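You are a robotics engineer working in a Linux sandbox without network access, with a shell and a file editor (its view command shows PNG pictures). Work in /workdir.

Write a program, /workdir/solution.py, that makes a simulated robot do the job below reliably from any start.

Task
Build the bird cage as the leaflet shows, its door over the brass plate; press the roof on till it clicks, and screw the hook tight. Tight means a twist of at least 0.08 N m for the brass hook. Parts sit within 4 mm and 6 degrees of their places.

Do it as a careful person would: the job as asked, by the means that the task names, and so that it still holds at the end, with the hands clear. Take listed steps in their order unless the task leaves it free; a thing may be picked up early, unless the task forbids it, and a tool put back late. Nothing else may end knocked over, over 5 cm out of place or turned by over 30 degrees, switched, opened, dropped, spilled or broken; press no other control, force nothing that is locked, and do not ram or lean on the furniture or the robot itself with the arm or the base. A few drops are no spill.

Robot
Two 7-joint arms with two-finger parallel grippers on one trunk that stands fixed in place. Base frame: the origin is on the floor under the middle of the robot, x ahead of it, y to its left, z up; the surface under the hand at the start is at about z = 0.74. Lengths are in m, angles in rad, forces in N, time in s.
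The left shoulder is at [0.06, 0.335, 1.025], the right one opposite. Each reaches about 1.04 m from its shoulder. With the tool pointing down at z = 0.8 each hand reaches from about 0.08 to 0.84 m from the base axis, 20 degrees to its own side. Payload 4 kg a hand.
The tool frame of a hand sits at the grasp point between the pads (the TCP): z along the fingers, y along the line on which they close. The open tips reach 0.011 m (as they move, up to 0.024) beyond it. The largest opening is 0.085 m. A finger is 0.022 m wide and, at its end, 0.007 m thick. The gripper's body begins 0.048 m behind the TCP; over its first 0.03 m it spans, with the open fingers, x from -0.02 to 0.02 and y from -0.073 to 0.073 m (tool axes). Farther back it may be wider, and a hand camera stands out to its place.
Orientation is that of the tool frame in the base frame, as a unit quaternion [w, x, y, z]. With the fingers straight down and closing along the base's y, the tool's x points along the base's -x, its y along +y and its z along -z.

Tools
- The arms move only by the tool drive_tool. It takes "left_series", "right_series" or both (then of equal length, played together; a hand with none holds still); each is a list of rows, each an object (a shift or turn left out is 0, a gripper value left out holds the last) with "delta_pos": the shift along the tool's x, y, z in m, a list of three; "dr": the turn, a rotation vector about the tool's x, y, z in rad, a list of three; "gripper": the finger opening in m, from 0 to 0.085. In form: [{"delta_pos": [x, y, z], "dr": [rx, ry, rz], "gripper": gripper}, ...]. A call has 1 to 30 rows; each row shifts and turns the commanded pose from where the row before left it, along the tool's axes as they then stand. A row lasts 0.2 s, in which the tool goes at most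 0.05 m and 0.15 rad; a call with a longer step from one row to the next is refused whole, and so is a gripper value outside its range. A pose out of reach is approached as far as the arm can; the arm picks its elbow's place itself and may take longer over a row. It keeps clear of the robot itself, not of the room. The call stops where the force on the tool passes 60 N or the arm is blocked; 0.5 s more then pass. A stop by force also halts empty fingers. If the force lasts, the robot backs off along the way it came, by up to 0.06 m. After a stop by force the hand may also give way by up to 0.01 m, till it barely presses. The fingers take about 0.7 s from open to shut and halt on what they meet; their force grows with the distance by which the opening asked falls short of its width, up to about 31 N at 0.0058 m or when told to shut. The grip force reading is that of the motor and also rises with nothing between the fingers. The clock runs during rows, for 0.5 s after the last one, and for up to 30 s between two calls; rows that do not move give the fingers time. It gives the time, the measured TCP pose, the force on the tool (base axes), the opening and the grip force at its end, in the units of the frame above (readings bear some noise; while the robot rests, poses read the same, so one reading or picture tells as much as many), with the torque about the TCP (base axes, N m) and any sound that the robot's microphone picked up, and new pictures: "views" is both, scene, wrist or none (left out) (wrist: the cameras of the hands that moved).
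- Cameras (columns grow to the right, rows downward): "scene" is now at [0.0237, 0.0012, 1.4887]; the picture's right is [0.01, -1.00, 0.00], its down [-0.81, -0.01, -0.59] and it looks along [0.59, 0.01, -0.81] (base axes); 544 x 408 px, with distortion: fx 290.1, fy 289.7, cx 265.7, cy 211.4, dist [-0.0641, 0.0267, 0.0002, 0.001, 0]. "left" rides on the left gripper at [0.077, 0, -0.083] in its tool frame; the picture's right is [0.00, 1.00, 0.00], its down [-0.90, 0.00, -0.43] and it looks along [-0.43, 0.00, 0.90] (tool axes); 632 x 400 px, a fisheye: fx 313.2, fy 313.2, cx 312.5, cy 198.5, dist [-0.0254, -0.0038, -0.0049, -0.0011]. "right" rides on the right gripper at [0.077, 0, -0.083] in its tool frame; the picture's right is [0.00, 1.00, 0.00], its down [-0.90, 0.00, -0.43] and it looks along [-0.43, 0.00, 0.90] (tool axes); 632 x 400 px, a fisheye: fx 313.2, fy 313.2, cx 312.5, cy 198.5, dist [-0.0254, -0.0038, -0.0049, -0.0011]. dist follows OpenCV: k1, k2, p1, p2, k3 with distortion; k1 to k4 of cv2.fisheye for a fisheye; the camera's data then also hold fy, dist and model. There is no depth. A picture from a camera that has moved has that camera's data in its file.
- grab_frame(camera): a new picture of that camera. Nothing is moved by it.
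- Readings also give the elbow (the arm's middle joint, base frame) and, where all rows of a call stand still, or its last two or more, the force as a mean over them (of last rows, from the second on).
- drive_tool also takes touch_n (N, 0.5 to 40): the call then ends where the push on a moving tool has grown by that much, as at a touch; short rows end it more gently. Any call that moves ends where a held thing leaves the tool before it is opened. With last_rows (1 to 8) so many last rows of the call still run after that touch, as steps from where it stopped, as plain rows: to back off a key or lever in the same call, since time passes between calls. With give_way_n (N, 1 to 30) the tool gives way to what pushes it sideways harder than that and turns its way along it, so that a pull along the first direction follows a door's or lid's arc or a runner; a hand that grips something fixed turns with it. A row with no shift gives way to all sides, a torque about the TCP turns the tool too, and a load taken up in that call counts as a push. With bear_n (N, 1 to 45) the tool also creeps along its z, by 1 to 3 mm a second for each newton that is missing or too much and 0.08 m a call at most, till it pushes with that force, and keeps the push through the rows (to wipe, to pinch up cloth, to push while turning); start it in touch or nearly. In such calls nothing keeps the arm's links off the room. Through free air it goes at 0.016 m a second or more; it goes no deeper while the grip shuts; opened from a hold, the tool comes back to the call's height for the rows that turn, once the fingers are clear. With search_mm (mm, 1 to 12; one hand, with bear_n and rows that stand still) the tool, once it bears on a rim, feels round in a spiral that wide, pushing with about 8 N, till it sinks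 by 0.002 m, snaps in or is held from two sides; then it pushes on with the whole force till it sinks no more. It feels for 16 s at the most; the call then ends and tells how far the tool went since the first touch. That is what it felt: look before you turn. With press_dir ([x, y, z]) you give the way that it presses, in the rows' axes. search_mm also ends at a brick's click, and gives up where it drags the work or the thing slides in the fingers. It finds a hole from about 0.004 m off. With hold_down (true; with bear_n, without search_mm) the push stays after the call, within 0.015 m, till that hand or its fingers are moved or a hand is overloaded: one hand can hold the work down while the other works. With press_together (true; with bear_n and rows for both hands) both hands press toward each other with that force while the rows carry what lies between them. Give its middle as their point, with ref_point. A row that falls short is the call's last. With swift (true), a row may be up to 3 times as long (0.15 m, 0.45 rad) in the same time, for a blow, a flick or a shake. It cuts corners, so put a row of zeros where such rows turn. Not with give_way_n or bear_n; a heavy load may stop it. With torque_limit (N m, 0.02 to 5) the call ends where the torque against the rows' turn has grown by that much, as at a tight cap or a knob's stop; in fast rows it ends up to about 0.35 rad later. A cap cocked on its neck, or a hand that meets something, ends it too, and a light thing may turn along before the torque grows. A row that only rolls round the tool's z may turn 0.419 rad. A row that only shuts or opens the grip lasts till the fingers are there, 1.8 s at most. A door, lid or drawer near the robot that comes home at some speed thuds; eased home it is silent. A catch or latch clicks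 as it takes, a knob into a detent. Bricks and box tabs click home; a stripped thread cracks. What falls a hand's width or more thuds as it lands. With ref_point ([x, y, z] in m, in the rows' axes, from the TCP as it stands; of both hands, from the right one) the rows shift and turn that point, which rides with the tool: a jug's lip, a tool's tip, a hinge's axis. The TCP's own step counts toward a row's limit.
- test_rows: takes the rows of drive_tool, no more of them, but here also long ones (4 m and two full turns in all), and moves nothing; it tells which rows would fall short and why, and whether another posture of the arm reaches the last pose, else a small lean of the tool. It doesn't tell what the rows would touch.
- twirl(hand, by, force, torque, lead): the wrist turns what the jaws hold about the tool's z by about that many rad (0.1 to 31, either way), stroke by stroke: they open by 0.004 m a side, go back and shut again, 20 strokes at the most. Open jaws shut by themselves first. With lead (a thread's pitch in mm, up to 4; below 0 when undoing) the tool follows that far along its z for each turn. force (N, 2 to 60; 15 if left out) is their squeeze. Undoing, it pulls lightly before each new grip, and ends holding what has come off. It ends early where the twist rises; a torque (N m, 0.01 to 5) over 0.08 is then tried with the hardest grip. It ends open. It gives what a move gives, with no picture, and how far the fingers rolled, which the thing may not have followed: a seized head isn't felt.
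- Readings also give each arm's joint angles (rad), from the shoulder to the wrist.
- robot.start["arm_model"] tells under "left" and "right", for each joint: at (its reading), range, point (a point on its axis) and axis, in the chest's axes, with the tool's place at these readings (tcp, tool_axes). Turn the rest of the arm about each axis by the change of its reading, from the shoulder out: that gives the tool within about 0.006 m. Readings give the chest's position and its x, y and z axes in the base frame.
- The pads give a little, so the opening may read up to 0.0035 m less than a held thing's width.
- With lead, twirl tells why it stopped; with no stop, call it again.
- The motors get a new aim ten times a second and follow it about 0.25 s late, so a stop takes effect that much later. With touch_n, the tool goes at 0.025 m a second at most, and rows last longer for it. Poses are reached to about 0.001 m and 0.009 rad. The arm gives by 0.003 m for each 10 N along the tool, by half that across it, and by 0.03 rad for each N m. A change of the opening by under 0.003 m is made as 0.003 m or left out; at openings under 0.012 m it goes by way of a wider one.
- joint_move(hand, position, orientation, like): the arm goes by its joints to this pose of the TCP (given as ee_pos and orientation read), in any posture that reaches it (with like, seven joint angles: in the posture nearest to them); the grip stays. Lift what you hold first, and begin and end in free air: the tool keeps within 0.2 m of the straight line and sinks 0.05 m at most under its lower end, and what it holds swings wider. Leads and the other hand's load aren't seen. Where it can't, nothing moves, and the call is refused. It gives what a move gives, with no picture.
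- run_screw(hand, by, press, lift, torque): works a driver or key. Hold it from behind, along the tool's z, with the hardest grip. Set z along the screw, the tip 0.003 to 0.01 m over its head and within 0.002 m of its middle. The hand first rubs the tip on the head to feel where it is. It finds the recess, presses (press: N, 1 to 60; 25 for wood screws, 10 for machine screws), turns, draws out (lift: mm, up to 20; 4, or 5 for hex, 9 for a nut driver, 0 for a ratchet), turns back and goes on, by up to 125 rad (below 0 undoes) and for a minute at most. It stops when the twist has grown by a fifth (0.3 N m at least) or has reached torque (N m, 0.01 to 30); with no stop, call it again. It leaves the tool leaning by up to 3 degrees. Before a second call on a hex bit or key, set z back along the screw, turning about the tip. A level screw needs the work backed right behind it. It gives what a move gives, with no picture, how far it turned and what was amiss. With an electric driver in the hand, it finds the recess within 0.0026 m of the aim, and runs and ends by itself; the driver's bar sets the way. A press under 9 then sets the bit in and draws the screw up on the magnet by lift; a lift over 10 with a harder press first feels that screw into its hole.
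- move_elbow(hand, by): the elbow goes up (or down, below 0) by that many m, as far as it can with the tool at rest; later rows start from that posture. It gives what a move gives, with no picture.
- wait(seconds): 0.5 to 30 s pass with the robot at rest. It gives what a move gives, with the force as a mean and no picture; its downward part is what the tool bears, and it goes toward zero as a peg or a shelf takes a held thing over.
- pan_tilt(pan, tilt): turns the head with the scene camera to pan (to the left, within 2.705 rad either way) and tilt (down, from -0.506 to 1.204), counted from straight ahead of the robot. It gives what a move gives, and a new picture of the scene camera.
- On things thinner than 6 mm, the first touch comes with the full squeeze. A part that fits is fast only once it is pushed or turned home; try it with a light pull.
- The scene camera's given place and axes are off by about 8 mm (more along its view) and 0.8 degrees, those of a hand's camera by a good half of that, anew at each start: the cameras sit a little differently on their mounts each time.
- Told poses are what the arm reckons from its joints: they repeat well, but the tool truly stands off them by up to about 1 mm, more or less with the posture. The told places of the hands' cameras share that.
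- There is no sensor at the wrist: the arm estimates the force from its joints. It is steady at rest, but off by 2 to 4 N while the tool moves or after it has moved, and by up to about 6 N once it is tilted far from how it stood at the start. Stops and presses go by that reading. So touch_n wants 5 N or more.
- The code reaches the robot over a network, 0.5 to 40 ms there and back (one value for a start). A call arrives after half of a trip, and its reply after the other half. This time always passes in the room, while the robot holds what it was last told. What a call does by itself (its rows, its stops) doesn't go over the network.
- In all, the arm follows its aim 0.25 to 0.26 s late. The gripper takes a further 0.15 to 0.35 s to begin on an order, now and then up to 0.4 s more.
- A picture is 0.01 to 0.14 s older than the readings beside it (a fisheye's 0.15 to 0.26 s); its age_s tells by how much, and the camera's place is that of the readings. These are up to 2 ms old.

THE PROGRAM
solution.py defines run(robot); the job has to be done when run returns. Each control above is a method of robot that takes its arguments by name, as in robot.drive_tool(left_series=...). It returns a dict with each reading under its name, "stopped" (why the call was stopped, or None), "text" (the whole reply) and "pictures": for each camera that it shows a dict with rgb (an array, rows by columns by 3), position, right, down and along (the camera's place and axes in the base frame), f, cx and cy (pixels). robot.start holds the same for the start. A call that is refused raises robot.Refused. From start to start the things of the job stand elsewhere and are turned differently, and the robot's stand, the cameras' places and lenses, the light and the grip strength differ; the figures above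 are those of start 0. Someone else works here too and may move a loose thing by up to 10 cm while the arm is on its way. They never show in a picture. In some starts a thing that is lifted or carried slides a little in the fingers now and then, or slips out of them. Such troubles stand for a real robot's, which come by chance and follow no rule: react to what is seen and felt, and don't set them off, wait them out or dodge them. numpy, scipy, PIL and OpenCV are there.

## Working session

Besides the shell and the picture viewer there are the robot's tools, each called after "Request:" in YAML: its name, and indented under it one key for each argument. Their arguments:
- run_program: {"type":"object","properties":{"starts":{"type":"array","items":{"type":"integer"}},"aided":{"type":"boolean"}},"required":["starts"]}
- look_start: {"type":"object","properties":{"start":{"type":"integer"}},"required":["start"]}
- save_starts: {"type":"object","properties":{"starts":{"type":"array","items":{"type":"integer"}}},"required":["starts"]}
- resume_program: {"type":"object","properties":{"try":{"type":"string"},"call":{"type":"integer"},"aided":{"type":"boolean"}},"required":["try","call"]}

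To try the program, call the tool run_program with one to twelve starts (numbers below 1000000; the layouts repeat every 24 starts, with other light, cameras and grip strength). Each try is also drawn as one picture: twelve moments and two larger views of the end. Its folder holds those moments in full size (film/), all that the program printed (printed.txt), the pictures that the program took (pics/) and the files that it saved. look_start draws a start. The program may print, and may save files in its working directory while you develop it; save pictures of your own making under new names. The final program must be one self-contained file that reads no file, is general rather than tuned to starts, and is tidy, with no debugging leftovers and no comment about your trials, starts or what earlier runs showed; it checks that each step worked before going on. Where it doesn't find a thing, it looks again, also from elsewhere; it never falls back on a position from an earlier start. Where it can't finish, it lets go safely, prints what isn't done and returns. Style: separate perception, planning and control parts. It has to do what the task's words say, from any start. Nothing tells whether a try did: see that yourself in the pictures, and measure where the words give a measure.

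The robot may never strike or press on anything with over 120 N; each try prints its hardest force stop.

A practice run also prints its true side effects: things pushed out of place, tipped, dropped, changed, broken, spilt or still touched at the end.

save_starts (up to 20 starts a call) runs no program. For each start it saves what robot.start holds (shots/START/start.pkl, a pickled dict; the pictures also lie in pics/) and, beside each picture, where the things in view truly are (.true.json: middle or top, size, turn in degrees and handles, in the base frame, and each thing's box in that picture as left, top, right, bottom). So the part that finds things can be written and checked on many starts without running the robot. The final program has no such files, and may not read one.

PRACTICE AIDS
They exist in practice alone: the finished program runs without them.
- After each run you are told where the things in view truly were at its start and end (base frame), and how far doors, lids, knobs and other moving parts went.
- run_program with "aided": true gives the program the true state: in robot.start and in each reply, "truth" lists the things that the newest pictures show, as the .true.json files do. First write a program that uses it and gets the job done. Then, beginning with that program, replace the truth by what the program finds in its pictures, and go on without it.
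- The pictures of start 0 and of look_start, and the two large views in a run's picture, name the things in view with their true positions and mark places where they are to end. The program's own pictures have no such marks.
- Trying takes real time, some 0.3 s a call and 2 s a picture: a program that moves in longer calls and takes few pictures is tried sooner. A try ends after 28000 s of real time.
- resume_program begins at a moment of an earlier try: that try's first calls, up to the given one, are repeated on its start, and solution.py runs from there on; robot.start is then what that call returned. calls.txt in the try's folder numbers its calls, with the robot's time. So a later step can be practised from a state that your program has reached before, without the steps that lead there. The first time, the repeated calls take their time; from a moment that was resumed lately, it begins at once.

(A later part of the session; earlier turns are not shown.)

```bash
cd /workdir && cat src/40_reach.py src/50_plans.py
```

```text
# ======================================================================================
# Planning: what the arms can reach
# ======================================================================================

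SIGN = {"left": 1, "right": -1}
UPPER_ARM, FOREARM, WRIST = 0.4208, 0.3144, 0.3095
WRIST_LIMITS = np.array([3.054, 2.042, 3.054])
SWIVELS = np.arange(-40, 51, 10) * DEG      # of the elbow about the shoulder-wrist line, from straight up
TOO_HARD = 30.0
TRAVEL_Z = 1.03

Posture = namedtuple("Posture", "strain joints elbow")


def shoulder(side):
    return np.array([0.06, 0.335 * SIGN[side], 1.025])


def wrist_of(poses):
    return poses[..., :3, 3] - WRIST * poses[..., :3, 2]


def posture(side, poses):
    """The easiest way to hold the arm through a path: its strain, first joints and elbows."""
    poses = np.reshape(poses, (-1, 4, 4))
    line = wrist_of(poses) - shoulder(side)
    span = np.linalg.norm(line, axis=1, keepdims=True)
    if span.max() > UPPER_ARM + FOREARM - 0.003 or span.min() < 0.255:
        return Posture(np.inf, None, None)
    line = line / span
    above = unit(UP - line * line[:, 2:])
    outward = np.cross(above, line) * SIGN[side]
    along = (UPPER_ARM ** 2 - FOREARM ** 2 + span ** 2) / (2 * span)
    swivel = SWIVELS[:, None, None]
    upper = along * line + np.sqrt(UPPER_ARM ** 2 - along ** 2) * (np.cos(swivel) * above + np.sin(swivel) * outward)
    fore = unit(span * line - upper)
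    hinge = unit(np.cross(upper, fore))
    hand = np.stack([np.cross(hinge, fore), hinge, fore], -2) @ (poses[:, :3, :3] * (-1, -1, 1))
    wrists = np.array([np.stack([np.arctan2(flip * hand[..., 1, 2], flip * hand[..., 0, 2]),
                                 flip * np.arccos(np.clip(hand[..., 2, 2], -1, 1)),
                                 np.arctan2(flip * hand[..., 2, 1], -flip * hand[..., 2, 0])], -1)
                       for flip in (1, -1)])
    elbows = shoulder(side) + upper
    margin = (WRIST_LIMITS - abs(np.unwrap(wrists, axis=2))).min((2, 3))
    strain = ((SWIVELS / 0.7) ** 2 + (wrists[..., 0] ** 2).max(2) / 4
              + (np.maximum(0.45 - margin, 0) / 0.12) ** 2 + np.where(margin < 0.08, np.inf, 0)
              + (np.maximum(0.3 - abs(wrists[..., 1]).min(2), 0) / 0.12) ** 2
              + (np.maximum(abs(elbows[..., 1]).max(1) - 0.48, 0) / 0.03) ** 2
              + (max(span.max() - 0.70, 0) / 0.012) ** 2 + (max(0.30 - span.min(), 0) / 0.02) ** 2)
    flip, best = np.unravel_index(strain.argmin(), strain.shape)
    joints = np.r_[shoulder_joints(unit(upper[best, 0]), fore[best, 0], line[0]), wrists[flip, best, 0]]
    joints[::2] *= SIGN[side] * np.array([-1, 1, 1, 1])
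    return Posture(strain[flip, best], joints, elbows[best])


def shoulder_joints(upper, fore, heading):
    lean = 1 if upper[:2] @ heading[:2] >= 0 else -1
    first, second = math.atan2(lean * upper[1], lean * upper[0]), lean * math.acos(upper[2])
    x, y, z = fore @ (turn("z", first / DEG) @ turn("y", second / DEG))[:3, :3]
    return first, second, math.atan2(y, x), math.acos(z)


def line_path(start, end, step=0.04, angle=7.0, long_way=False):
    """Poses along a straight way, without its start. The long way turns the other way round."""
    six = untwist(inverse(start) @ end)
    degrees = np.linalg.norm(six[3:]) / DEG
    if long_way:
        six[3:] *= 1 - 360 / degrees
        degrees = 360 - degrees
    count = max(1, math.ceil(np.linalg.norm(six[:3]) / step), math.ceil(degrees / angle))
    shares = np.arange(1, count + 1)[:, None] / count
    steps = np.tile(np.eye(4), (count, 1, 1))
    steps[:, :3, 3], steps[:, :3, :3] = shares * six[:3], Rotation.from_rotvec(shares * six[3:]).as_matrix()
    return list(start @ steps)


def drawn_in(side, pose):
    """The pose, moved level toward the shoulder till it is within easy reach."""
    line = wrist_of(pose) - shoulder(side)
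    allowed = math.sqrt(max(0.712 ** 2 - line[2] ** 2, 0))
    return shift(*line[:2] * (min(allowed / np.linalg.norm(line[:2]), 1) - 1)) @ pose


def lofted(side, pose):
    """The pose, lifted clear of all that stands on the table."""
    return drawn_in(side, raised(pose, max(TRAVEL_Z - pose[2, 3], 0)))


def viewpoint(target, azimuth, elevation, distance, roll=0):
    """The tool pose whose camera looks at target along a heading, tipped down by elevation."""
    camera = (shift(*target) @ turn("z", azimuth) @ turn("y", 90 + elevation)
              @ turn("z", roll - 90) @ shift(z=-distance))
    return camera @ inverse(MOUNT)


# ======================================================================================
# Planning: grips, transfers, views and the way of the rack
# ======================================================================================

CARRY_Z = TABLE_Z + PIN_TOP + 8 * MM    # a carried part's underside passes this high
UNSEAT = 0.05                           # a part is free of its holder this far up
BACK_OFF = 0.04                         # the last stretch to a grip runs along the fingers

# width: of the part between the pads; opening: of the fingers on their way to it;
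# poses: tool poses in the part's frame, each with its cost; turns: yaws at which the part looks the same.
Grips = namedtuple("Grips", "width opening poses turns")
Transfer = namedtuple("Transfer", "cost grip start_turn goal_turn long_way joints")


def pinch(x, y, z, width, yaw=0, lean=0, camera=1):
    """A tool pose from above with the middle of its fingertips at (x, y, z).

    It closes across the direction yaw; lean tips the wrist toward that direction,
    and camera tells whether the camera rides on that side (1) or on the other (-1).
    """
    return (shift(x * MM, y * MM, z * MM) @ turn("z", yaw) @ turn("y", lean) @ turn("z", 90 - 90 * camera)
            @ turn("x", 180) @ shift(z=-fingertip(width)))


def dip(lean):
    """How far a leaning fingertip's corner lies under its middle, in mm."""
    return 11 * abs(math.sin(lean * DEG))


def rail_grip(x, lean, camera):
    """A tool pose that holds a grille's top rail flat between the pads."""
    return pinch(x, 0, 142, 0.006, 0, lean, camera) @ shift(z=0.017)


PAN_GRIPS = Grips(0.003, 0.03, [(pinch(x, -68.5, 11, 0.003, 0, 0, camera), (x / 40) ** 2)
                                for x in (-20, 0, 20) for camera in (1, -1)], QUARTERS)
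GRILLE_GRIPS = Grips(0.006, 0.03, [(rail_grip(x, lean, camera), (x / 25) ** 2 + (lean / 30) ** 2)
                                   for x in (-30, -15, 0, 15, 30) for lean in range(-50, 51, 5)
                                   for camera in (1, -1) if camera * lean < 25], (0,))
CUP_GRIPS = Grips(0.037, 0.06, [(pinch(-5 * math.sin(lean * DEG), 0, 13.5 + dip(lean), 0.037, 0, lean, camera),
                                 (lean / 40) ** 2)
                                for lean in (35, 45, 55) for camera in (1, -1)], range(0, 360, 10))
PERCH_GRIPS = Grips(0.012, 0.035, [(pinch(x, 0, dip(lean) - 10, 0.012, 0, lean, camera),
                                    (x / 25) ** 2 + (lean / 20) ** 2)
                                   for x in (-30, -15, 0, 15, 30) for lean in (-15, 0, 15)
                                   for camera in (1, -1)], (0, 180))
DOOR_GRIPS = Grips(0.012, 0.03, [(pinch(0, -3.5 - 11 * math.cos(lean * DEG), 56, 0.012, -90, lean, camera),
                                  ((lean - 25) / 15) ** 2)
                                 for lean in range(10, 41, 5) for camera in (1, -1)], (0,))
ROOF_GRIPS = Grips(0.027, 0.06, [(pinch(0, 0, 37, 0.027, yaw, lean, camera) @ shift(z=-dip(lean) * MM),
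                                  (lean / 10) ** 2)
                                 for yaw in (0, 45) for lean in (0, 10, 20) for camera in (1, -1)], QUARTERS)
HOOK_GRIPS = Grips(0.026, 0.04, [(pinch(0, 0, 3, 0.026), 0)], (0, 180))


class Clutter:
    """The things that a hand has to keep clear of."""

    def __init__(self, things):
        self.points = np.vstack([apply(t.pose, t.shape.cloud) for t in things if t.pose is not None])

    def clearance(self, shape, poses, limit=0.03):
        return min(shape.distance(apply(inverse(pose), self.points), limit) for pose in poses)

    def crowding(self, poses, opening):
        """A cost that grows as a hand at these poses comes near to anything."""
        room = self.clearance(hand_shape(opening), poses, 0.012)
        return ((0.012 - room) / 0.003) ** 2 if room > 1.5 * MM else np.inf


def at_height(pose, z):
    return raised(pose, z - pose[2, 3])


def carry_height(shape, goal):
    return max(CARRY_Z - shape.low[2], goal[2, 3] + 0.022)


def way_out(side, part_pose, grip, height):
    """Tool poses from a grip up to the carrying height: straight up first, then drawn in if need be."""
    low = part_pose @ grip
    high = at_height(part_pose, height) @ grip
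    return [low, raised(low, min(UNSEAT, high[2, 3] - low[2, 3])), drawn_in(side, high)]


def way_in(goal, grip, height):
    return [at_height(goal, height) @ grip, goal @ grip]


def stop_cost(side, clutter, way, opening):
    """How hard a way to or from a grip is on the arm, and how near to things it takes the hand."""
    low = min(way, key=lambda pose: pose[2, 3])
    strain = posture(side, way + [low @ shift(z=-BACK_OFF)]).strain
    if strain > TOO_HARD:
        return np.inf
    return strain + clutter.crowding([raised(low, z) for z in (0.008, 0.04, 0.08, 0.12)], opening)


def plan_transfer(side, part, goal, grips, things):
    """The easiest grip and way to take a part to its goal, or None."""
    clutter = Clutter([thing for thing in things if thing is not part])
    origin, height = levelled(part.pose), carry_height(part.shape, goal)
    options = []
    for grip, cost in grips.poses:
        ends = [(stop_cost(side, clutter, way_in(goal @ turn("z", yaw), grip, height), grips.width + 0.008), yaw)
                for yaw in grips.turns]
        if min(ends)[0] < TOO_HARD:
            starts = [(stop_cost(side, clutter, way_out(side, origin @ turn("z", yaw), grip, height),
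                                 grips.opening), yaw) for yaw in grips.turns]
            options += [Transfer(cost + a + b, grip, turn("z", first), turn("z", last), False, None)
                        for a, first in starts for b, last in ends if a + b < TOO_HARD]
    plans = []
    for option in sorted(options, key=lambda option: option.cost)[:60]:
        low, free, high = way_out(side, origin @ option.start_turn, option.grip, height)
        over, end = way_in(goal @ option.goal_turn, option.grip, height)
        rise = [pose @ inverse(option.grip) for pose in line_path(free, high, 0.03)]
        if np.linalg.norm(high[:2, 3] - low[:2, 3]) > MM and clutter.clearance(part.shape, rise) < 6 * MM:
            continue
        for long_way in (False, True)[:1 + (gap(high, over)[1] > 60)]:
            way = [lofted(side, low), low, free, high] + line_path(high, over, 0.08, 15, long_way) + [end]
            strain, joints, _ = posture(side, way)
            if strain < TOO_HARD:
                plans.append(option._replace(cost=option.cost + strain + len(way) / 20,
                                             long_way=long_way, joints=joints))
    return min(plans, key=lambda plan: plan.cost, default=None)


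def grille_seat(frame, facing):
    """Where a grille stands whose y axis points into the cage, facing that many degrees from its back."""
    return frame @ turn("z", facing - 90) @ shift(0, -GROOVE, SILL)


def drag_stops(start, heading, distance, yaw):
    """The rack's poses as it is turned on the spot, drawn straight and turned again.

    Its handle is the front grille, which would slide in its slot if pushed sideways.
    """
    turned = upright(*start[:3, 3], heading)
    drawn = turned @ shift(y=-distance)
    return [start, turned, drawn, upright(*drawn[:3, 3], yaw)]


def plan_handle_grip(side, stops, handle):
    """The best grip on the handle for taking the rack through its stops, and the joints to begin with."""
    places = [pose @ handle for a, b in zip(stops, stops[1:]) for pose in [a] + line_path(a, b, 0.03, 10)]
    options = []
    for lean, camera in itertools.product((-20, 0, 20), (1, -1)):
        grip = rail_grip(0, lean, camera)
        way = [place @ grip for place in places]
        strain, joints, _ = posture(side, [lofted(side, way[0])] + way + [lofted(side, way[-1])])
        options.append((strain + (lean / 20) ** 2, grip, joints))
    cost, grip, joints = min(options, key=lambda option: option[0])
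    return (grip, joints) if cost < TOO_HARD else None


def plan_drag(side, rack, front, things, price):
    """The rack's stops on a free way to the place that price likes best, or None.

    things are those that do not ride on the rack; price gives a cost for each of many rack poses.
    """
    yaws = yaw_of(rack.pose) + np.arange(-60, 61, 5)
    distances = np.arange(-18, 19) * 0.01
    drawn = np.array([[drag_stops(rack.pose, yaw, distance, yaw)[2] for distance in distances] for yaw in yaws])
    ends = np.tile(np.array([turn("z", yaw) for yaw in yaws]), (len(yaws), len(distances), 1, 1, 1))
    ends[..., 3] = drawn[:, :, None, :, 3]
    points = np.unique(np.round(Clutter(things).points[:, :2] / 0.008), axis=0) * 0.008
    points = points[np.linalg.norm(points - rack.pose[:2, 3], axis=1) < 0.35]
    room = np.array([abs((points - row[..., None, :2, 3]) @ row[..., :2, :2] - (0, 0.005)).max(-1).min(-1, initial=1)
                     for row in ends])
    mid_yaw, mid_distance = len(yaws) // 2, len(distances) // 2
    free = room >= min(0.117, room[mid_yaw, mid_distance, mid_yaw] - MM)
    free &= (abs(ends[..., 1, 3]) < 0.42) & (ends[..., 0, 3] > 0.56) & (ends[..., 0, 3] < 0.83)
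    i, j, k = np.indices(free.shape)
    costs = price(ends) + (abs(i - mid_yaw) + abs(j - mid_distance) + abs(k - i)) / 2

    def between(a, b):
        return slice(min(a, b), max(a, b) + 1)

    tried = 0
    for i, j, k in sorted(np.argwhere(free & (costs < 2 * TOO_HARD)).tolist(), key=lambda index: costs[tuple(index)]):
        if (free[mid_yaw, mid_distance, between(mid_yaw, i)].all() and free[i, between(mid_distance, j), i].all()
                and free[i, j, between(i, k)].all()):
            stops = drag_stops(rack.pose, yaws[i], distances[j], yaws[k])
            if plan_handle_grip(side, stops, inverse(rack.pose) @ levelled(front.pose)):
                return stops
            tried += 1
            if tried == 200:
                break
    return None


def reach_price(side, rack, seats, things):
    """Prices rack poses by how hard they make it to take grilles to their seats."""
    clutter = Clutter(things)

    def price(ends):
        total = 0
        for part, seat in seats.items():
            height = carry_height(part.shape, seat)
            lift = UNSEAT if part.shape is BACK_GRILLE else height - part.pose[2, 3]
            easiest = np.full(ends.shape[:-2], np.inf)
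            for grip, cost in GRILLE_GRIPS.poses:
                cost += stop_cost(side, clutter, way_in(seat, grip, height), GRILLE_GRIPS.opening)
                if cost < TOO_HARD:
                    wrists = ends @ np.r_[wrist_of(inverse(rack.pose) @ raised(part.pose, lift) @ grip), 1]
                    span = np.linalg.norm(wrists[..., :3] - shoulder(side), axis=-1)
                    easiest = np.minimum(easiest, cost + (np.maximum(span - 0.69, 0) / 0.008) ** 2)
            total = total + np.where(easiest < 18, easiest, np.inf)
        return total
    return price


def home_price(home):
    """Prices rack poses by how far they are from home."""
    def price(ends):
        distance = np.linalg.norm(ends[..., :2, 3] - home[:2, 3], axis=-1)
        degrees = np.arccos(np.clip(ends[..., :2, 0] @ home[:2, 0], -1, 1)) / DEG
        return (distance / 0.006) ** 2 + (degrees / 4) ** 2
    return price


def body(side, pose, elbow):
    """Balls that cover an arm: their middles and radii."""
    joints = [shoulder(side), elbow, wrist_of(pose), apply(pose, (0, 0, -0.06))]
    middles = np.vstack([np.linspace(a, b, 8) for a, b in zip(joints, joints[1:])]
                        + [apply(pose, [(0.075, 0, -0.12), (0, 0.035, -0.01), (0, -0.035, -0.01)])])
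    return middles, np.r_[np.full(24, 0.058), 0.05, 0.035, 0.035]


def room_between(a, b):
    return (np.linalg.norm(a[0][:, None] - b[0], axis=2) - a[1][:, None] - b[1]).min()


def plan_view(side, target, wish, things, other_bodies, sights=()):
    """Where a hand's camera sees target as nearly as it can from wish (azimuth, elevation, distance).

    Returns the poses of its way there and the joints to begin with, or None.
    """
    clutter = Clutter(things)
    options = []
    for across, up, back, roll in itertools.product(range(-45, 46, 15), (-15, 0, 15), (0, 0.04, 0.08),
                                                    (0, 180, 45, -45, 135, -135)):
        view = viewpoint(target, wish[0] + across, wish[1] + up, wish[2] + back, roll)
        standoff = shift(*unit((view @ MOUNT)[:3, 3] - target) * 0.06) @ view
        way = [lofted(side, standoff), standoff, view]
        strain, joints, elbows = posture(side, way)
        cost = strain + (across / 20) ** 2 + (up / 15) ** 2 + back / 0.03 + (roll % 180 > 0)
        if cost < TOO_HARD:
            options.append((cost, way, joints, elbows[-1]))
    for _, way, joints, elbow in sorted(options, key=lambda option: option[0]):
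        own = body(side, way[-1], elbow)
        if all(room_between(own, other) > 0.025 for other in other_bodies) and own[0][:, 2].min() > 0.8:
            if clutter.clearance(hand_shape(0.085), way) > 0.025:
                return way, joints
    return None
```

```bash
cd /workdir && cat src/60_arm.py src/70_job.py
```

```text
# ======================================================================================
# Control: the arms
# ======================================================================================

class Trouble(Exception):
    """A step did not go as planned."""


class Rig:
    """The robot and its newest readings."""

    def __init__(self, robot):
        self.robot = robot
        self.readings = dict(robot.start)

    def call(self, control, **arguments):
        try:
            reply = getattr(self.robot, control)(**arguments)
        except self.robot.Refused as refusal:
            raise Trouble(f"the robot refused {control}: {refusal}") from refusal
        self.readings.update(reply)
        return reply


class Arm:
    """One arm. Its aim is the pose last commanded."""
    WIDE = 0.085

    def __init__(self, rig, side):
        self.rig, self.side = rig, side
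        self.camera = Camera(side)
        self.aim = self.pose

    def reading(self, name):
        return np.array(self.rig.readings[f"{self.side}_{name}"])

    @property
    def pose(self):
        pose = shift(*self.reading("ee_pos"))
        pose[:3, :3] = Rotation.from_quat(np.roll(self.reading("orientation"), -1)).as_matrix()
        return pose

    @property
    def opening(self):
        return float(self.reading("gripper_width"))

    @property
    def hand(self):
        return Thing("hand", hand_shape(round(self.opening, 3)), self.pose)

    def _play(self, rows, **options):
        return self.rig.call("drive_tool", **{f"{self.side}_series": rows}, **options)

    def follow(self, path, opening=None, **options):
        """Drives through the poses, one to a row. Returns why it stopped, or None."""
        steps = [untwist(inverse(a) @ b) for a, b in zip([self.aim] + path, path)]
        rows = [{"delta_pos": step[:3].tolist(), "dr": step[3:].tolist()} for step in steps]
        if opening is not None:
            rows[0]["gripper"] = float(opening)
        self.aim = path[-1]
        for first in range(0, len(rows), 30):
            stopped = self._play(rows[first:first + 30], **options)["stopped"]
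            if stopped:
                self.aim = self.pose
                return stopped
        if "bear_n" in options or "give_way_n" in options or gap(self.aim, self.pose)[0] > 5 * MM:
            self.aim = self.pose
        return None

    def move(self, goal, step=0.04, angle=7.0, **options):
        return self.follow(line_path(self.aim, goal, step, angle), **options)

    def travel(self, goal, joints=None):
        """Goes by the joints, so that it arrives in a chosen posture."""
        joints = posture(self.side, goal).joints if joints is None else joints
        if joints is None:
            raise Trouble(f"the {self.side} arm cannot reach its next pose")
        quaternion = np.roll(Rotation.from_matrix(goal[:3, :3]).as_quat(), 1)
        reply = self.rig.call("joint_move", hand=self.side, position=goal[:3, 3].tolist(),
                              orientation=quaternion.tolist(), like=joints.tolist())
        self.aim = self.pose if reply["stopped"] else goal
        if gap(self.pose, goal)[0] > 10 * MM:
            raise Trouble(f"the {self.side} arm was stopped on its way: {reply['stopped']}")

    def grip(self, opening):
        self._play([{"gripper": float(opening)}])
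        return self.opening

    def look(self):
        self.rig.call("wait", seconds=0.5)
        reply = self.rig.call("grab_frame", camera=self.side)
        return Picture(reply["pictures"][self.side], self.camera, self.opening)


# ======================================================================================
# Control: the assembly
# ======================================================================================

# seat: gives the part's goal; entry: how far above it the part first meets what receives it;
# receivers: the parts that it goes into, with their play; slip: its play in the fingers (tool axes);
# view: azimuth, elevation and distance from which the other hand watches.
Step = namedtuple("Step", "part grips seat entry receivers slip view")

FLAT_SLIP = spread(3, 0.8, 3, 0.4, 2.5, 0.4)
ROUND_SLIP = spread(3, 0.8, 3, 1.5, 3, 1.5)
IN_GROOVES = spread(0.7, 0.4, 0.3, 0.15, 0.1, 0.15)


class Job:
    def __init__(self, robot):
        self.rig = Rig(robot)
        self.arms = {side: Arm(self.rig, side) for side in SIGN}
        self.scene = Scene()
        self.rack_home = None

    def other(self, arm):
        return self.arms["left" if arm.side == "right" else "right"]

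    def arm_for(self, thing):
        return self.arms["left" if thing.pose[1, 3] > self.scene.frame.pose[1, 3] else "right"]

    # ------------------------------------------------------------------ getting about

    def rise(self, arm):
        if arm.aim[2, 3] < TRAVEL_Z - 5 * MM:
            arm.move(lofted(arm.side, arm.aim))

    def park(self, arm):
        rest = shift(0.33, 0.38 * SIGN[arm.side], 1.14) @ turn("x", 180)
        if gap(arm.aim, rest)[0] > 0.01:
            self.rise(arm)
            arm.travel(rest)

    def clear_hands(self):
        """Lifts both hands and brings in one that stands over or beyond the railing."""
        for arm in self.arms.values():
            if abs(arm.aim[1, 3]) > 0.45:
                arm.move(at_height(arm.aim, 1.2))
                arm.move(shift(y=0.36 * SIGN[arm.side] - arm.aim[1, 3]) @ arm.aim)
            elif arm.aim[2, 3] < 1.08:
                arm.move(at_height(arm.aim, 1.08))

    def take_view(self, arm, target, wish, bodies=(), things=()):
        """Brings a hand's camera to look at target. Returns the way back, or None if there is no such view."""
        plan = plan_view(arm.side, target, wish, self.scene.things + list(things), bodies)
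        if plan is None:
            return None
        way, joints = plan
        self.rise(arm)
        arm.travel(way[0], joints)
        arm.follow(line_path(way[0], way[1]) + line_path(way[1], way[2]), opening=Arm.WIDE)
        return way[1]

    # ------------------------------------------------------------------ looking

    def survey(self):
        scene = self.scene
        self.clear_hands()
        for arm in self.arms.values():
            self.park(arm)
        self.find_all()
        middle = scene.frame.pose[:3, 3] + (0, 0, 0.08)
        pictures = []
        for arm in self.arms.values():
            sign = SIGN[arm.side]
            for azimuth, elevation, roll in ((-10, 55, 180), (-75, 55, 135), (-35, 65, 0)):
                arm.travel(lofted(arm.side, viewpoint(middle, sign * azimuth, elevation, 0.36, sign * roll)))
                pictures.append(arm.look())
            self.park(arm)
        if not scene.calibrate(pictures):
            raise Trouble("the cameras could not be calibrated on the frame")

    def locate(self, arm, thing, play):
        if not self.scene.relocate(thing, [arm.look()], play):
            raise Trouble(f"the {thing.name} is not where it was")

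    # ------------------------------------------------------------------ one part

    def plan(self, arm, step):
        return plan_transfer(arm.side, step.part, step.seat(), step.grips, self.scene.things)

    def grasp(self, arm, part, grips, grip, joints):
        """Closes the fingers on a part, looking at it twice on the way."""
        def tool():
            return levelled(part.pose) @ grip

        self.rise(arm)
        arm.travel(lofted(arm.side, tool()), joints)
        arm.grip(grips.opening)
        self.locate(arm, part, ROUGH)
        arm.move(raised(tool() @ shift(z=-BACK_OFF), 0.01))
        self.locate(arm, part, FINE)
        arm.move(tool() @ shift(z=-BACK_OFF))
        if arm.move(tool(), 0.005, touch_n=9):
            raise Trouble(f"the hand met something on its way to the {part.name}")
        if abs(arm.grip(0) - grips.width) > 2.5 * MM:
            raise Trouble(f"the fingers did not close on the {part.name}")
        part.pose = levelled(part.pose)

    def let_go(self, arm, grips):
        arm.grip(grips.width + 0.008)
        arm.move(arm.aim @ shift(z=-BACK_OFF), 0.01)

    def take(self, arm, step, plan):
        """Grips the part and lifts it to the carrying height."""
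        part = step.part
        self.grasp(arm, part, step.grips, plan.start_turn @ plan.grip, plan.joints)
        low, free, high = way_out(arm.side, part.pose @ plan.start_turn, plan.grip, carry_height(part.shape, step.seat()))
        self.scene.taken(part)
        stopped = arm.follow(line_path(low, free, 0.01) + line_path(free, high, 0.025))
        part.pose = arm.pose @ inverse(plan.grip)
        if stopped:
            raise Trouble(f"the {part.name} was lost while lifting: {stopped}")

    def carry(self, arm, step, path, **options):
        hold = inverse(arm.pose) @ step.part.pose
        stopped = arm.follow(path, **options)
        step.part.pose = arm.pose @ hold
        return stopped

    def bring(self, arm, step, place):
        """Moves the hand so that the held part comes to this place."""
        hold = inverse(arm.pose) @ step.part.pose
        arm.move(place @ inverse(hold), 0.005, 1.5)
        step.part.pose = arm.pose @ hold

    def sight(self, arm, step, watching):
        pictures = [arm.look()] + [self.other(arm).look()] * watching
        if not self.scene.sight(step.part, arm.pose, step.slip, step.receivers, pictures, [arm.hand]):
            raise Trouble(f"the {step.part.name} is not seen in the hand")

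    def install(self, step):
        part = step.part
        arm = self.arm_for(part)
        helper = self.other(arm)
        plan = self.plan(arm, step)
        if plan is None:
            raise Trouble(f"there is no way to take the {part.name} to its place")

        def goal(above=0.0):
            return raised(step.seat() @ plan.goal_turn, above)

        self.park(helper)
        self.take(arm, step, plan)
        over = at_height(goal(), carry_height(part.shape, goal()))
        way = line_path(arm.aim, over @ plan.grip, 0.03, 6, plan.long_way)
        stops = way[len(way) // 2::3] + [way[-1], goal() @ plan.grip]
        bodies = [body(arm.side, pose, elbow) for pose, elbow in zip(stops, posture(arm.side, stops).elbow)]
        loads = [Thing("load", part.shape, pose @ inverse(plan.grip)) for pose in stops]
        way_back = self.take_view(helper, goal(step.entry)[:3, 3] + (0, 0, 0.02), step.view, bodies, loads)
        if self.carry(arm, step, way):
            raise Trouble(f"the {part.name} was lost on its way")
        self.carry(arm, step, line_path(arm.aim, goal(step.entry + 0.016) @ plan.grip, 0.02))
        for _ in range(4):
            self.sight(arm, step, way_back is not None)
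            place = goal(step.entry + 0.004)
            corners = np.array([part.shape.low, part.shape.high])
            miss = np.linalg.norm((apply(part.pose, corners) - apply(place, corners))[:, :2], axis=1).max()
            if miss < 0.7 * MM and part.pose[2, 3] < place[2, 3] + 3 * MM:
                break
            self.bring(arm, step, place)
        self.lower(arm, step, goal)
        self.let_go(arm, step.grips)
        self.check(arm, step, goal, way_back is not None)
        self.rise(arm)
        if way_back is not None:
            helper.move(way_back)

    def lower(self, arm, step, goal):
        def sink(height, pace, force):
            path = line_path(arm.aim, raised(arm.aim, goal(height)[2, 3] - step.part.pose[2, 3]), pace)
            return self.carry(arm, step, path, touch_n=force)

        stopped = sink(max(step.entry - 0.008, 0), 0.0015, 6)
        if not stopped and step.entry > 0.02:
            stopped = sink(0.005, 0.005, 10)
        if not stopped:
            sink(-0.002, 0.0015, 6)
        if step.part.pose[2, 3] > goal(0.004)[2, 3]:
            raise Trouble(f"the {step.part.name} did not go in")

    def check(self, arm, step, goal, watching):
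        pictures = [arm.look()] + [self.other(arm).look()] * watching
        part = step.part
        if not self.scene.sight(part, part.pose, spread(2, 2, 2, 1.5, 1.5, 1.5), {}, pictures, [arm.hand]):
            raise Trouble(f"the {part.name} is not seen in its place")

    # ------------------------------------------------------------------ the rack

    def drag_rack(self, price):
        scene = self.scene
        rack, front, arm = scene.rack, scene.front, self.arm_for(scene.rack)
        riders = scene.company(rack)
        others = [thing for thing in scene.things if thing not in riders]
        stops = plan_drag(arm.side, rack, front, others, price)
        if stops is None:
            return False
        grip, joints = plan_handle_grip(arm.side, stops, inverse(rack.pose) @ levelled(front.pose))
        self.park(self.other(arm))
        self.grasp(arm, front, GRILLE_GRIPS, grip, joints)
        group = Group(riders, rack.pose)
        hold = inverse(rack.pose) @ arm.aim
        arm.follow([pose @ hold for a, b in zip([rack.pose] + stops[1:], stops[1:]) for pose in line_path(a, b, 0.008, 2.5)])
        group.pose = at_height(levelled(arm.pose @ inverse(hold)), TABLE_Z)
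        group.commit()
        self.let_go(arm, GRILLE_GRIPS)
        self.rise(arm)
        self.locate(arm, rack, ROUGH)
        return True

    def fit_grilles(self, steps):
        """Puts in the grilles that stand behind the front one, moving their rack where they are out of reach."""
        scene = self.scene
        self.rack_home = scene.rack.pose
        for index, step in enumerate(steps):
            arm = self.arm_for(step.part)
            plan = self.plan(arm, step)
            if plan is None or plan.cost > 18:
                others = [thing for thing in scene.things if thing not in scene.company(scene.rack)]
                for last in range(len(steps), index, -1):
                    seats = {later.part: later.seat() for later in steps[index:last]}
                    if self.drag_rack(reach_price(arm.side, scene.rack, seats, others)):
                        break
            self.install(step)
        if gap(scene.rack.pose, self.rack_home)[0] > 0.015 or gap(scene.rack.pose, self.rack_home)[1] > 10:
            self.drag_rack(home_price(self.rack_home))

    # ------------------------------------------------------------------ the leaflet

    def steps(self):
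        scene = self.scene
        frame = scene.frame

        def grille_step(part, facing):
            return Step(part, GRILLE_GRIPS, lambda: grille_seat(frame.pose, facing), POST_TOP - SILL, {},
                        FLAT_SLIP, (45, 35, 0.26))

        def cup_step(part, side):
            return Step(part, CUP_GRIPS, lambda: scene.back.pose @ shift(*(RING * (side, 1, 1) - (0, 0, 9.5)) * MM),
                        0.011, {scene.back: IN_GROOVES}, ROUND_SLIP, (-45, 50, 0.24))

        return {
            "pan": Step(scene.pan, PAN_GRIPS, lambda: frame.pose @ shift(z=RECESS), SILL - RECESS, {},
                        spread(3, 1, 3, 2, 2, 0.5), (45, 55, 0.32)),
            "side1": grille_step(scene.sides[0], 90), "side2": grille_step(scene.sides[1], -90),
            "back": grille_step(scene.back, 180),
            "cup1": cup_step(scene.cups[0], 1), "cup2": cup_step(scene.cups[1], -1),
            "perch": Step(scene.perch, PERCH_GRIPS, lambda: frame.pose @ turn("z", 90) @ shift(z=SILL + 0.074),
                          0.014, {side: IN_GROOVES for side in scene.sides}, spread(3, 0.8, 2, 0.2, 2.5, 0.5),
                          (15, 40, 0.26)),
            "front": grille_step(scene.front, 0),
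            "door": Step(scene.door, DOOR_GRIPS, lambda: scene.front.pose @ shift(0, -0.0065, 0.016), 0.054,
                         {scene.front: IN_GROOVES}, ROUND_SLIP, (-60, 45, 0.2)),
            "roof": Step(scene.roof, ROOF_GRIPS, lambda: frame.pose @ shift(z=POST_TOP), PIN_TOP - POST_TOP, {},
                         spread(3, 1, 3, 1.5, 2.5, 2), (-45, 35, 0.3)),
            "hook": Step(scene.hook, HOOK_GRIPS, lambda: scene.roof.pose @ shift(z=0.052), 0.011,
                         {scene.roof: spread(0.7, 0.7, 0.5, 0.2, 0.2, 0.3)}, spread(3, 0.8, 2, 1.5, 2.5, 4),
                         (-70, 15, 0.19)),
        }
```

```bash
cd /workdir; for f in dev/debug.py dev/truth.py dev/aid.py dev/e7.py dev/lg.sh dev/ov.py dev/build.py dev/ed.py; do echo "#### $f"; cat $f; done
```

```text
#### dev/debug.py


# ---------------------------------------------------------------- development only
import pickle, time, sys, traceback
np.set_printoptions(suppress=True, precision=2, linewidth=200)
_log = open('log.txt', 'w')
def log(*a): print(*a, file=_log, flush=True)
def mmdeg(T): return untwist(T) / spread(1, 1, 1, 1, 1, 1)
def xyzyaw(T): return 'None' if T is None else '(%.4f %.4f %.4f y%.2f t%.2f)' % (*T[:3, 3], yaw_of(T), tilt_of(T))
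_KN = {'time', 'chest position', 'chest axes', 'head pan, tilt', 'truth'}
DEV = {'calls': 0, 'pics': 0, 'truth': {}, 'tag': '', 'things': None}
_call = Rig.call
def _dev_call(self, control, **a):
    DEV['calls'] += 1
    try: r = _call(self, control, **a)
    except Trouble as e: log('   REFUSED', e); raise
    extra = [l for l in r['text'].split('\n') if l.split(':')[0] not in _KN and not l.startswith(('left_', 'right_', 'picture')) and 'joints allow' not in l]
    if control == 'grab_frame':
        cam = a['camera']; d = dict(r['pictures'][cam]); d['cam'] = cam; d['truth'] = r.get('truth'); d['tag'] = DEV['tag']
        d['state'] = {k: v for k, v in self.readings.items() if k not in ('pictures', 'arm_model', 'truth')}
        if DEV['things']: d['things'] = {t.name: t.pose for t in DEV['things']}
        name = 'p%03d' % DEV['pics']; DEV['pics'] += 1; DEV['last'] = d
        pickle.dump(d, open(name + '.pkl', 'wb')); log('  #%d' % DEV['calls'], name, cam, DEV['tag'])
    elif control != 'wait':
        for h in ('left', 'right'):
            if a.get('hand') == h or h + '_series' in a:
                opts = {k: v for k, v in a.items() if k not in ('hand', 'position', 'orientation', 'like') and 'series' not in k}
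                log('  #%d' % DEV['calls'], h[0], control[:5], len(a.get(h + '_series', [])), opts or '', r[h + '_ee_pos'], 'F', r[h + '_contact_force'], r[h + '_torque'], 'w', r[h + '_gripper_width'],
                    'q', np.array(r[h + '_joint angles']), 'ey %.2f' % r[h + '_elbow'][1], 't', r['time'])
    if extra and control != 'grab_frame': log('      >>', ' | '.join(extra)[:400])
    return r
Rig.call = _dev_call
def snap(arm, tag):
    DEV['tag'] = tag; p = arm.look(); DEV['tag'] = ''; return p
def _wrap(cls, name, before=None, after=None):
    f = getattr(cls, name)
    def g(self, *a, **k):
        if before: before(self, *a, **k)
        t = time.process_time(); r = f(self, *a, **k)
        if after: after(self, r, time.process_time() - t, *a, **k)
        return r
    setattr(cls, name, g)
def _fit_done(fit, r, t, *a, **k):
    out = []
    for item, six in zip(fit.free, (fit.state * fit.scale).reshape(-1, 6)):
        if not isinstance(item, Picture): out.append('%s %s' % (item.name, np.round(six / spread(1, 1, 1, 1, 1, 1), 1)))
    sup = ' '.join('%s:' % th.name + '/'.join('%.2f' % fit.support(th, p) for p in fit.pictures) for th in fit.targets)
    log('     FIT', sup, '|', ' '.join(out), 'n', sum(len(t.points) for t in fit.traces))
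    ims = []
    for P in fit.pictures:
        im = P.data['rgb']; im = np.clip(im * min(2.0, 110 / np.median(im)), 0, 255).astype(np.uint8); im = cv2.resize(im, None, fx=2, fy=2, interpolation=cv2.INTER_CUBIC)
        for tr, f in zip(fit.traces, fit.found):
            if tr.picture is P:
                for p, ok in zip((P.project(apply(tr.thing.pose, tr.points))[0] + .5) * 2 - .5, f): cv2.circle(im, (int(p[0] * 16), int(p[1] * 16)), 16, (0, 255, 0) if ok else (255, 0, 0), -1, cv2.LINE_AA, 4)
        ims.append(im[::-1, ::-1] if P.data['down'][2] > 0 else im)
    DEV['fits'] = DEV.get('fits', 0) + 1
    if len({i.shape for i in ims}) == 1: cv2.imwrite('f%03d_p%03d.jpg' % (DEV['fits'], DEV['pics'] - 1), np.vstack(ims)[:, :, ::-1])
_wrap(Fit, 'refine', after=_fit_done)
for _n in ('install', 'take', 'lower', 'check'):
    _wrap(Job, _n, before=lambda self, *a, _n=_n, **k: (log('==', _n, [x.part.name for x in a if isinstance(x, Step)]), DEV.update(tag=_n + ' ' + [x.part.name for x in a if isinstance(x, Step)][0]), dump(self) if _n == 'install' else 0))
_wrap(Job, 'drag_rack', before=lambda self, *a: (log('== drag'), DEV.update(tag='drag')))
_wrap(Job, 'bring', before=lambda self, arm, step, place: log('     BRING', np.round(mmdeg(inverse(place) @ step.part.pose), 2)))
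_wrap(Job, 'lower', after=lambda self, r, t, arm, step, goal: log('     LOWERED', np.round(mmdeg(inverse(goal()) @ step.part.pose), 2)))
_wrap(Job, 'check', after=lambda self, r, t, arm, step, goal, w: log('     CHECK', np.round(mmdeg(inverse(goal()) @ step.part.pose), 2), xyzyaw(step.part.pose)))
_wrap(Job, '__init__', after=lambda self, r, t, robot: DEV.update(things=self.scene.things))
def dump(job):
    s = job.scene
    st = {'poses': {t.name: t.pose for t in s.things}, 'holders': {h.name: [p.name for p in ps] for h, ps in s.holders.items()}, 'cams': {k: a.camera.pose for k, a in job.arms.items()}, 'rack_home': job.rack_home}
    pickle.dump(st, open('state_%03d.pkl' % DEV['calls'], 'wb'))
def restore(job, st):
    s = job.scene; by = {t.name: t for t in s.things}
    for n, p in st['poses'].items(): by[n].pose = np.array(p)
    s.holders = {by[h]: [by[p] for p in ps] for h, ps in st['holders'].items()}
    for k, p in st['cams'].items(): job.arms[k].camera.pose = np.array(p)
    job.rack_home = None if st['rack_home'] is None else np.array(st['rack_home'])
#### dev/truth.py
def truth_poses(T):
    """name -> list of poses"""
    out={}
    for t in T:
        n=t['name']; x,y,z=t['centre']; yaw=t['yaw']; f=t['foot_top_z'][0]
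        off={'side grille':7,'back grille':20.5,'front grille':-5,'sliding door':-9}.get(n,0)
        if n=='cage frame': yaw+=90
        if n=='wooden perch': f=z
        P=upright(x,y,f,yaw)@shift(0,-off*MM,0)
        L=out.setdefault(n,[])
        if not any(gap(P,Q)[0]<.005 for Q in L): L.append(P)
    return out
def shot_truth(s):
    import json
    T=[]
    for c in('scene','left','right'): T+=json.load(open(f'/workdir/shots/{s}/pics/000_{c}.true.json'))['things']
    return truth_poses(T)
def truth_things(P):
    W={}
    def add(k,shape,pose): W[k]=Thing(k,shape,pose)
    add('frame',FRAME,P['cage frame'][0]); add('pan',PAN,P['floor pan'][0]); add('roof',ROOF,P['cage roof'][0])
    if 'grille holder' in P: rack=P['grille holder'][0]
    else: rack=P['front grille'][0]@shift(0,-SLOTS[0],-SHELF)
    add('rack',RACK,rack)
    for k,sh,sl in zip(('front','side1','side2','back'),(FRONT_GRILLE,SIDE_GRILLE,SIDE_GRILLE,BACK_GRILLE),SLOTS): add(k,sh,rack@shift(0,sl,SHELF))
    add('perch',PERCH,P['wooden perch'][0]); add('pholder',PERCH_HOLDER,raised(P['wooden perch'][0],-.032))
    add('door',DOOR,P['sliding door'][0]); add('dholder',DOOR_HOLDER,P['door holder'][0] if 'door holder' in P else P['sliding door'][0]@shift(.025,0,-.018)); add('hook',HOOK,P['brass hook'][0])
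    for i,c in enumerate(P['seed cup']): add('cup%d'%(i+1),CUP,c)
    return W
#### dev/aid.py
exec_truth = True
def _by_key(s): return dict(frame=s.frame, pan=s.pan, rack=s.rack, front=s.front, side1=s.sides[0], side2=s.sides[1], back=s.back, cup1=s.cups[0], cup2=s.cups[1], perch=s.perch, pholder=s.perch_holder, door=s.door, dholder=s.door_holder, roof=s.roof, hook=s.hook)
def _find_all(self):
    T = list(self.rig.robot.start['truth']) + list(self.rig.call('grab_frame', camera='scene')['truth'])
    W = truth_things(truth_poses(T)); s = self.scene
    for k, t in _by_key(s).items(): t.pose = W[k].pose
Job.find_all = _find_all
def _refind(self, part):
    P = truth_poses(self.rig.call('grab_frame', camera='scene')['truth'])
    name = {'floor pan': 'floor pan', 'roof': 'cage roof', 'perch': 'wooden perch', 'hook': 'brass hook'}.get(part.name, part.name.replace('first ', '').replace('second ', ''))
    new = min(P[name], key=lambda p: gap(p, part.pose)[0]); log('   REFIND', part.name, xyzyaw(part.pose), xyzyaw(new))
    move = new @ inverse(part.pose)
    if gap(new, part.pose)[0] > 0.004:
        for t in self.scene.company(part): t.pose = move @ t.pose
_install = Job.install
def _retry(self, step):
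    for k in range(2):
        try: return _install(self, step)
        except Trouble as e:
            log('TROUBLE', e)
            if k or not any(w in str(e) for w in ('did not close', 'met something', 'not where')): raise
            arm = self.arm_for(step.part); arm.grip(step.grips.opening); arm.move(arm.aim @ shift(z=-BACK_OFF)); self.park(arm); _refind(self, step.part)
Job.install = _retry
#### dev/e7.py
def run(robot):
    job = Job(robot)
    try:
        job.survey()
        S = job.steps()
        job.install(S['pan'])
        job.fit_grilles([S['side1'], S['side2'], S['back']])
        for k in ('cup1', 'cup2', 'perch', 'front', 'door', 'roof'): job.install(S[k])
    except Trouble as e:
        print('TROUBLE', e); log('TROUBLE', e)
    dump(job)
#### dev/lg.sh
#!/bin/bash
# lg.sh run [from-pattern]: compact log
f=$(ls -d /workdir/runs/$(printf %03d $1)_*)/log.txt
sed -E 's/ q \[[^]]*\]//; s/ +/ /g' $f | awk -v p="$2" 'p==""||s||$0~p{s=1;print}' | grep -v ' p[0-9][0-9][0-9] ' | cut -c1-${3:-170}
#### dev/ov.py
"""ov.py run n cols scale f1 f2 ...: overlays side by side"""
import sys,glob,cv2,numpy as np
r,cols,sc=int(sys.argv[1]),int(sys.argv[2]),float(sys.argv[3]); ims=[]
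for f in sys.argv[4:]:
    k=None
    if ':' in f: f,k=f.split(':')
    p=glob.glob(f'/workdir/runs/{r:03d}_*/f{int(f):03d}_*.jpg')[0]; a=cv2.imread(p); T=np.split(a,max(1,a.shape[0]//800)) if a.shape[0]%800==0 else [a]
    for t in (T if k is None else [T[int(k)]]):
        t=cv2.resize(t,(int(1264*sc),int(800*sc)),interpolation=cv2.INTER_AREA); cv2.putText(t,p.split('/')[-1],(4,16),0,.55,(0,255,255),1); ims.append(t)
while len(ims)%cols: ims.append(ims[0]*0)
cv2.imwrite('/workdir/pics/v.png',np.vstack([np.hstack(ims[i:i+cols]) for i in range(0,len(ims),cols)]))
#### dev/build.py
"""build.py [final | experiment.py ...]"""
import glob,sys
s=''.join(open(f).read() for f in sorted(glob.glob('/workdir/src/*.py'))).rstrip()+'\n'
if sys.argv[1:]!=['final']:
    s+=open('/workdir/dev/debug.py').read()
    for f in sys.argv[1:]: s+='\n'+open(f).read()
compile(s,'solution.py','exec'); open('/workdir/solution.py','w').write(s); print(len(s.splitlines()),'lines')
#### dev/ed.py
def sub(f,old,new,cnt=1):
    f='/workdir/'+f; s=open(f).read(); assert old in s,(f,old); open(f,'w').write(s.replace(old,new) if cnt==0 else s.replace(old,new,cnt))
def cut(f,a,b,new):
    f='/workdir/'+f; s=open(f).read(); i=s.index(a); j=s.index(b,i) if b else len(s); open(f,'w').write(s[:i]+new+s[j:])
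M,V,S,R,P,A,J=['src/%s.py'%n for n in('10_models','20_vision','30_scene','40_reach','50_plans','60_arm','70_job')]
```

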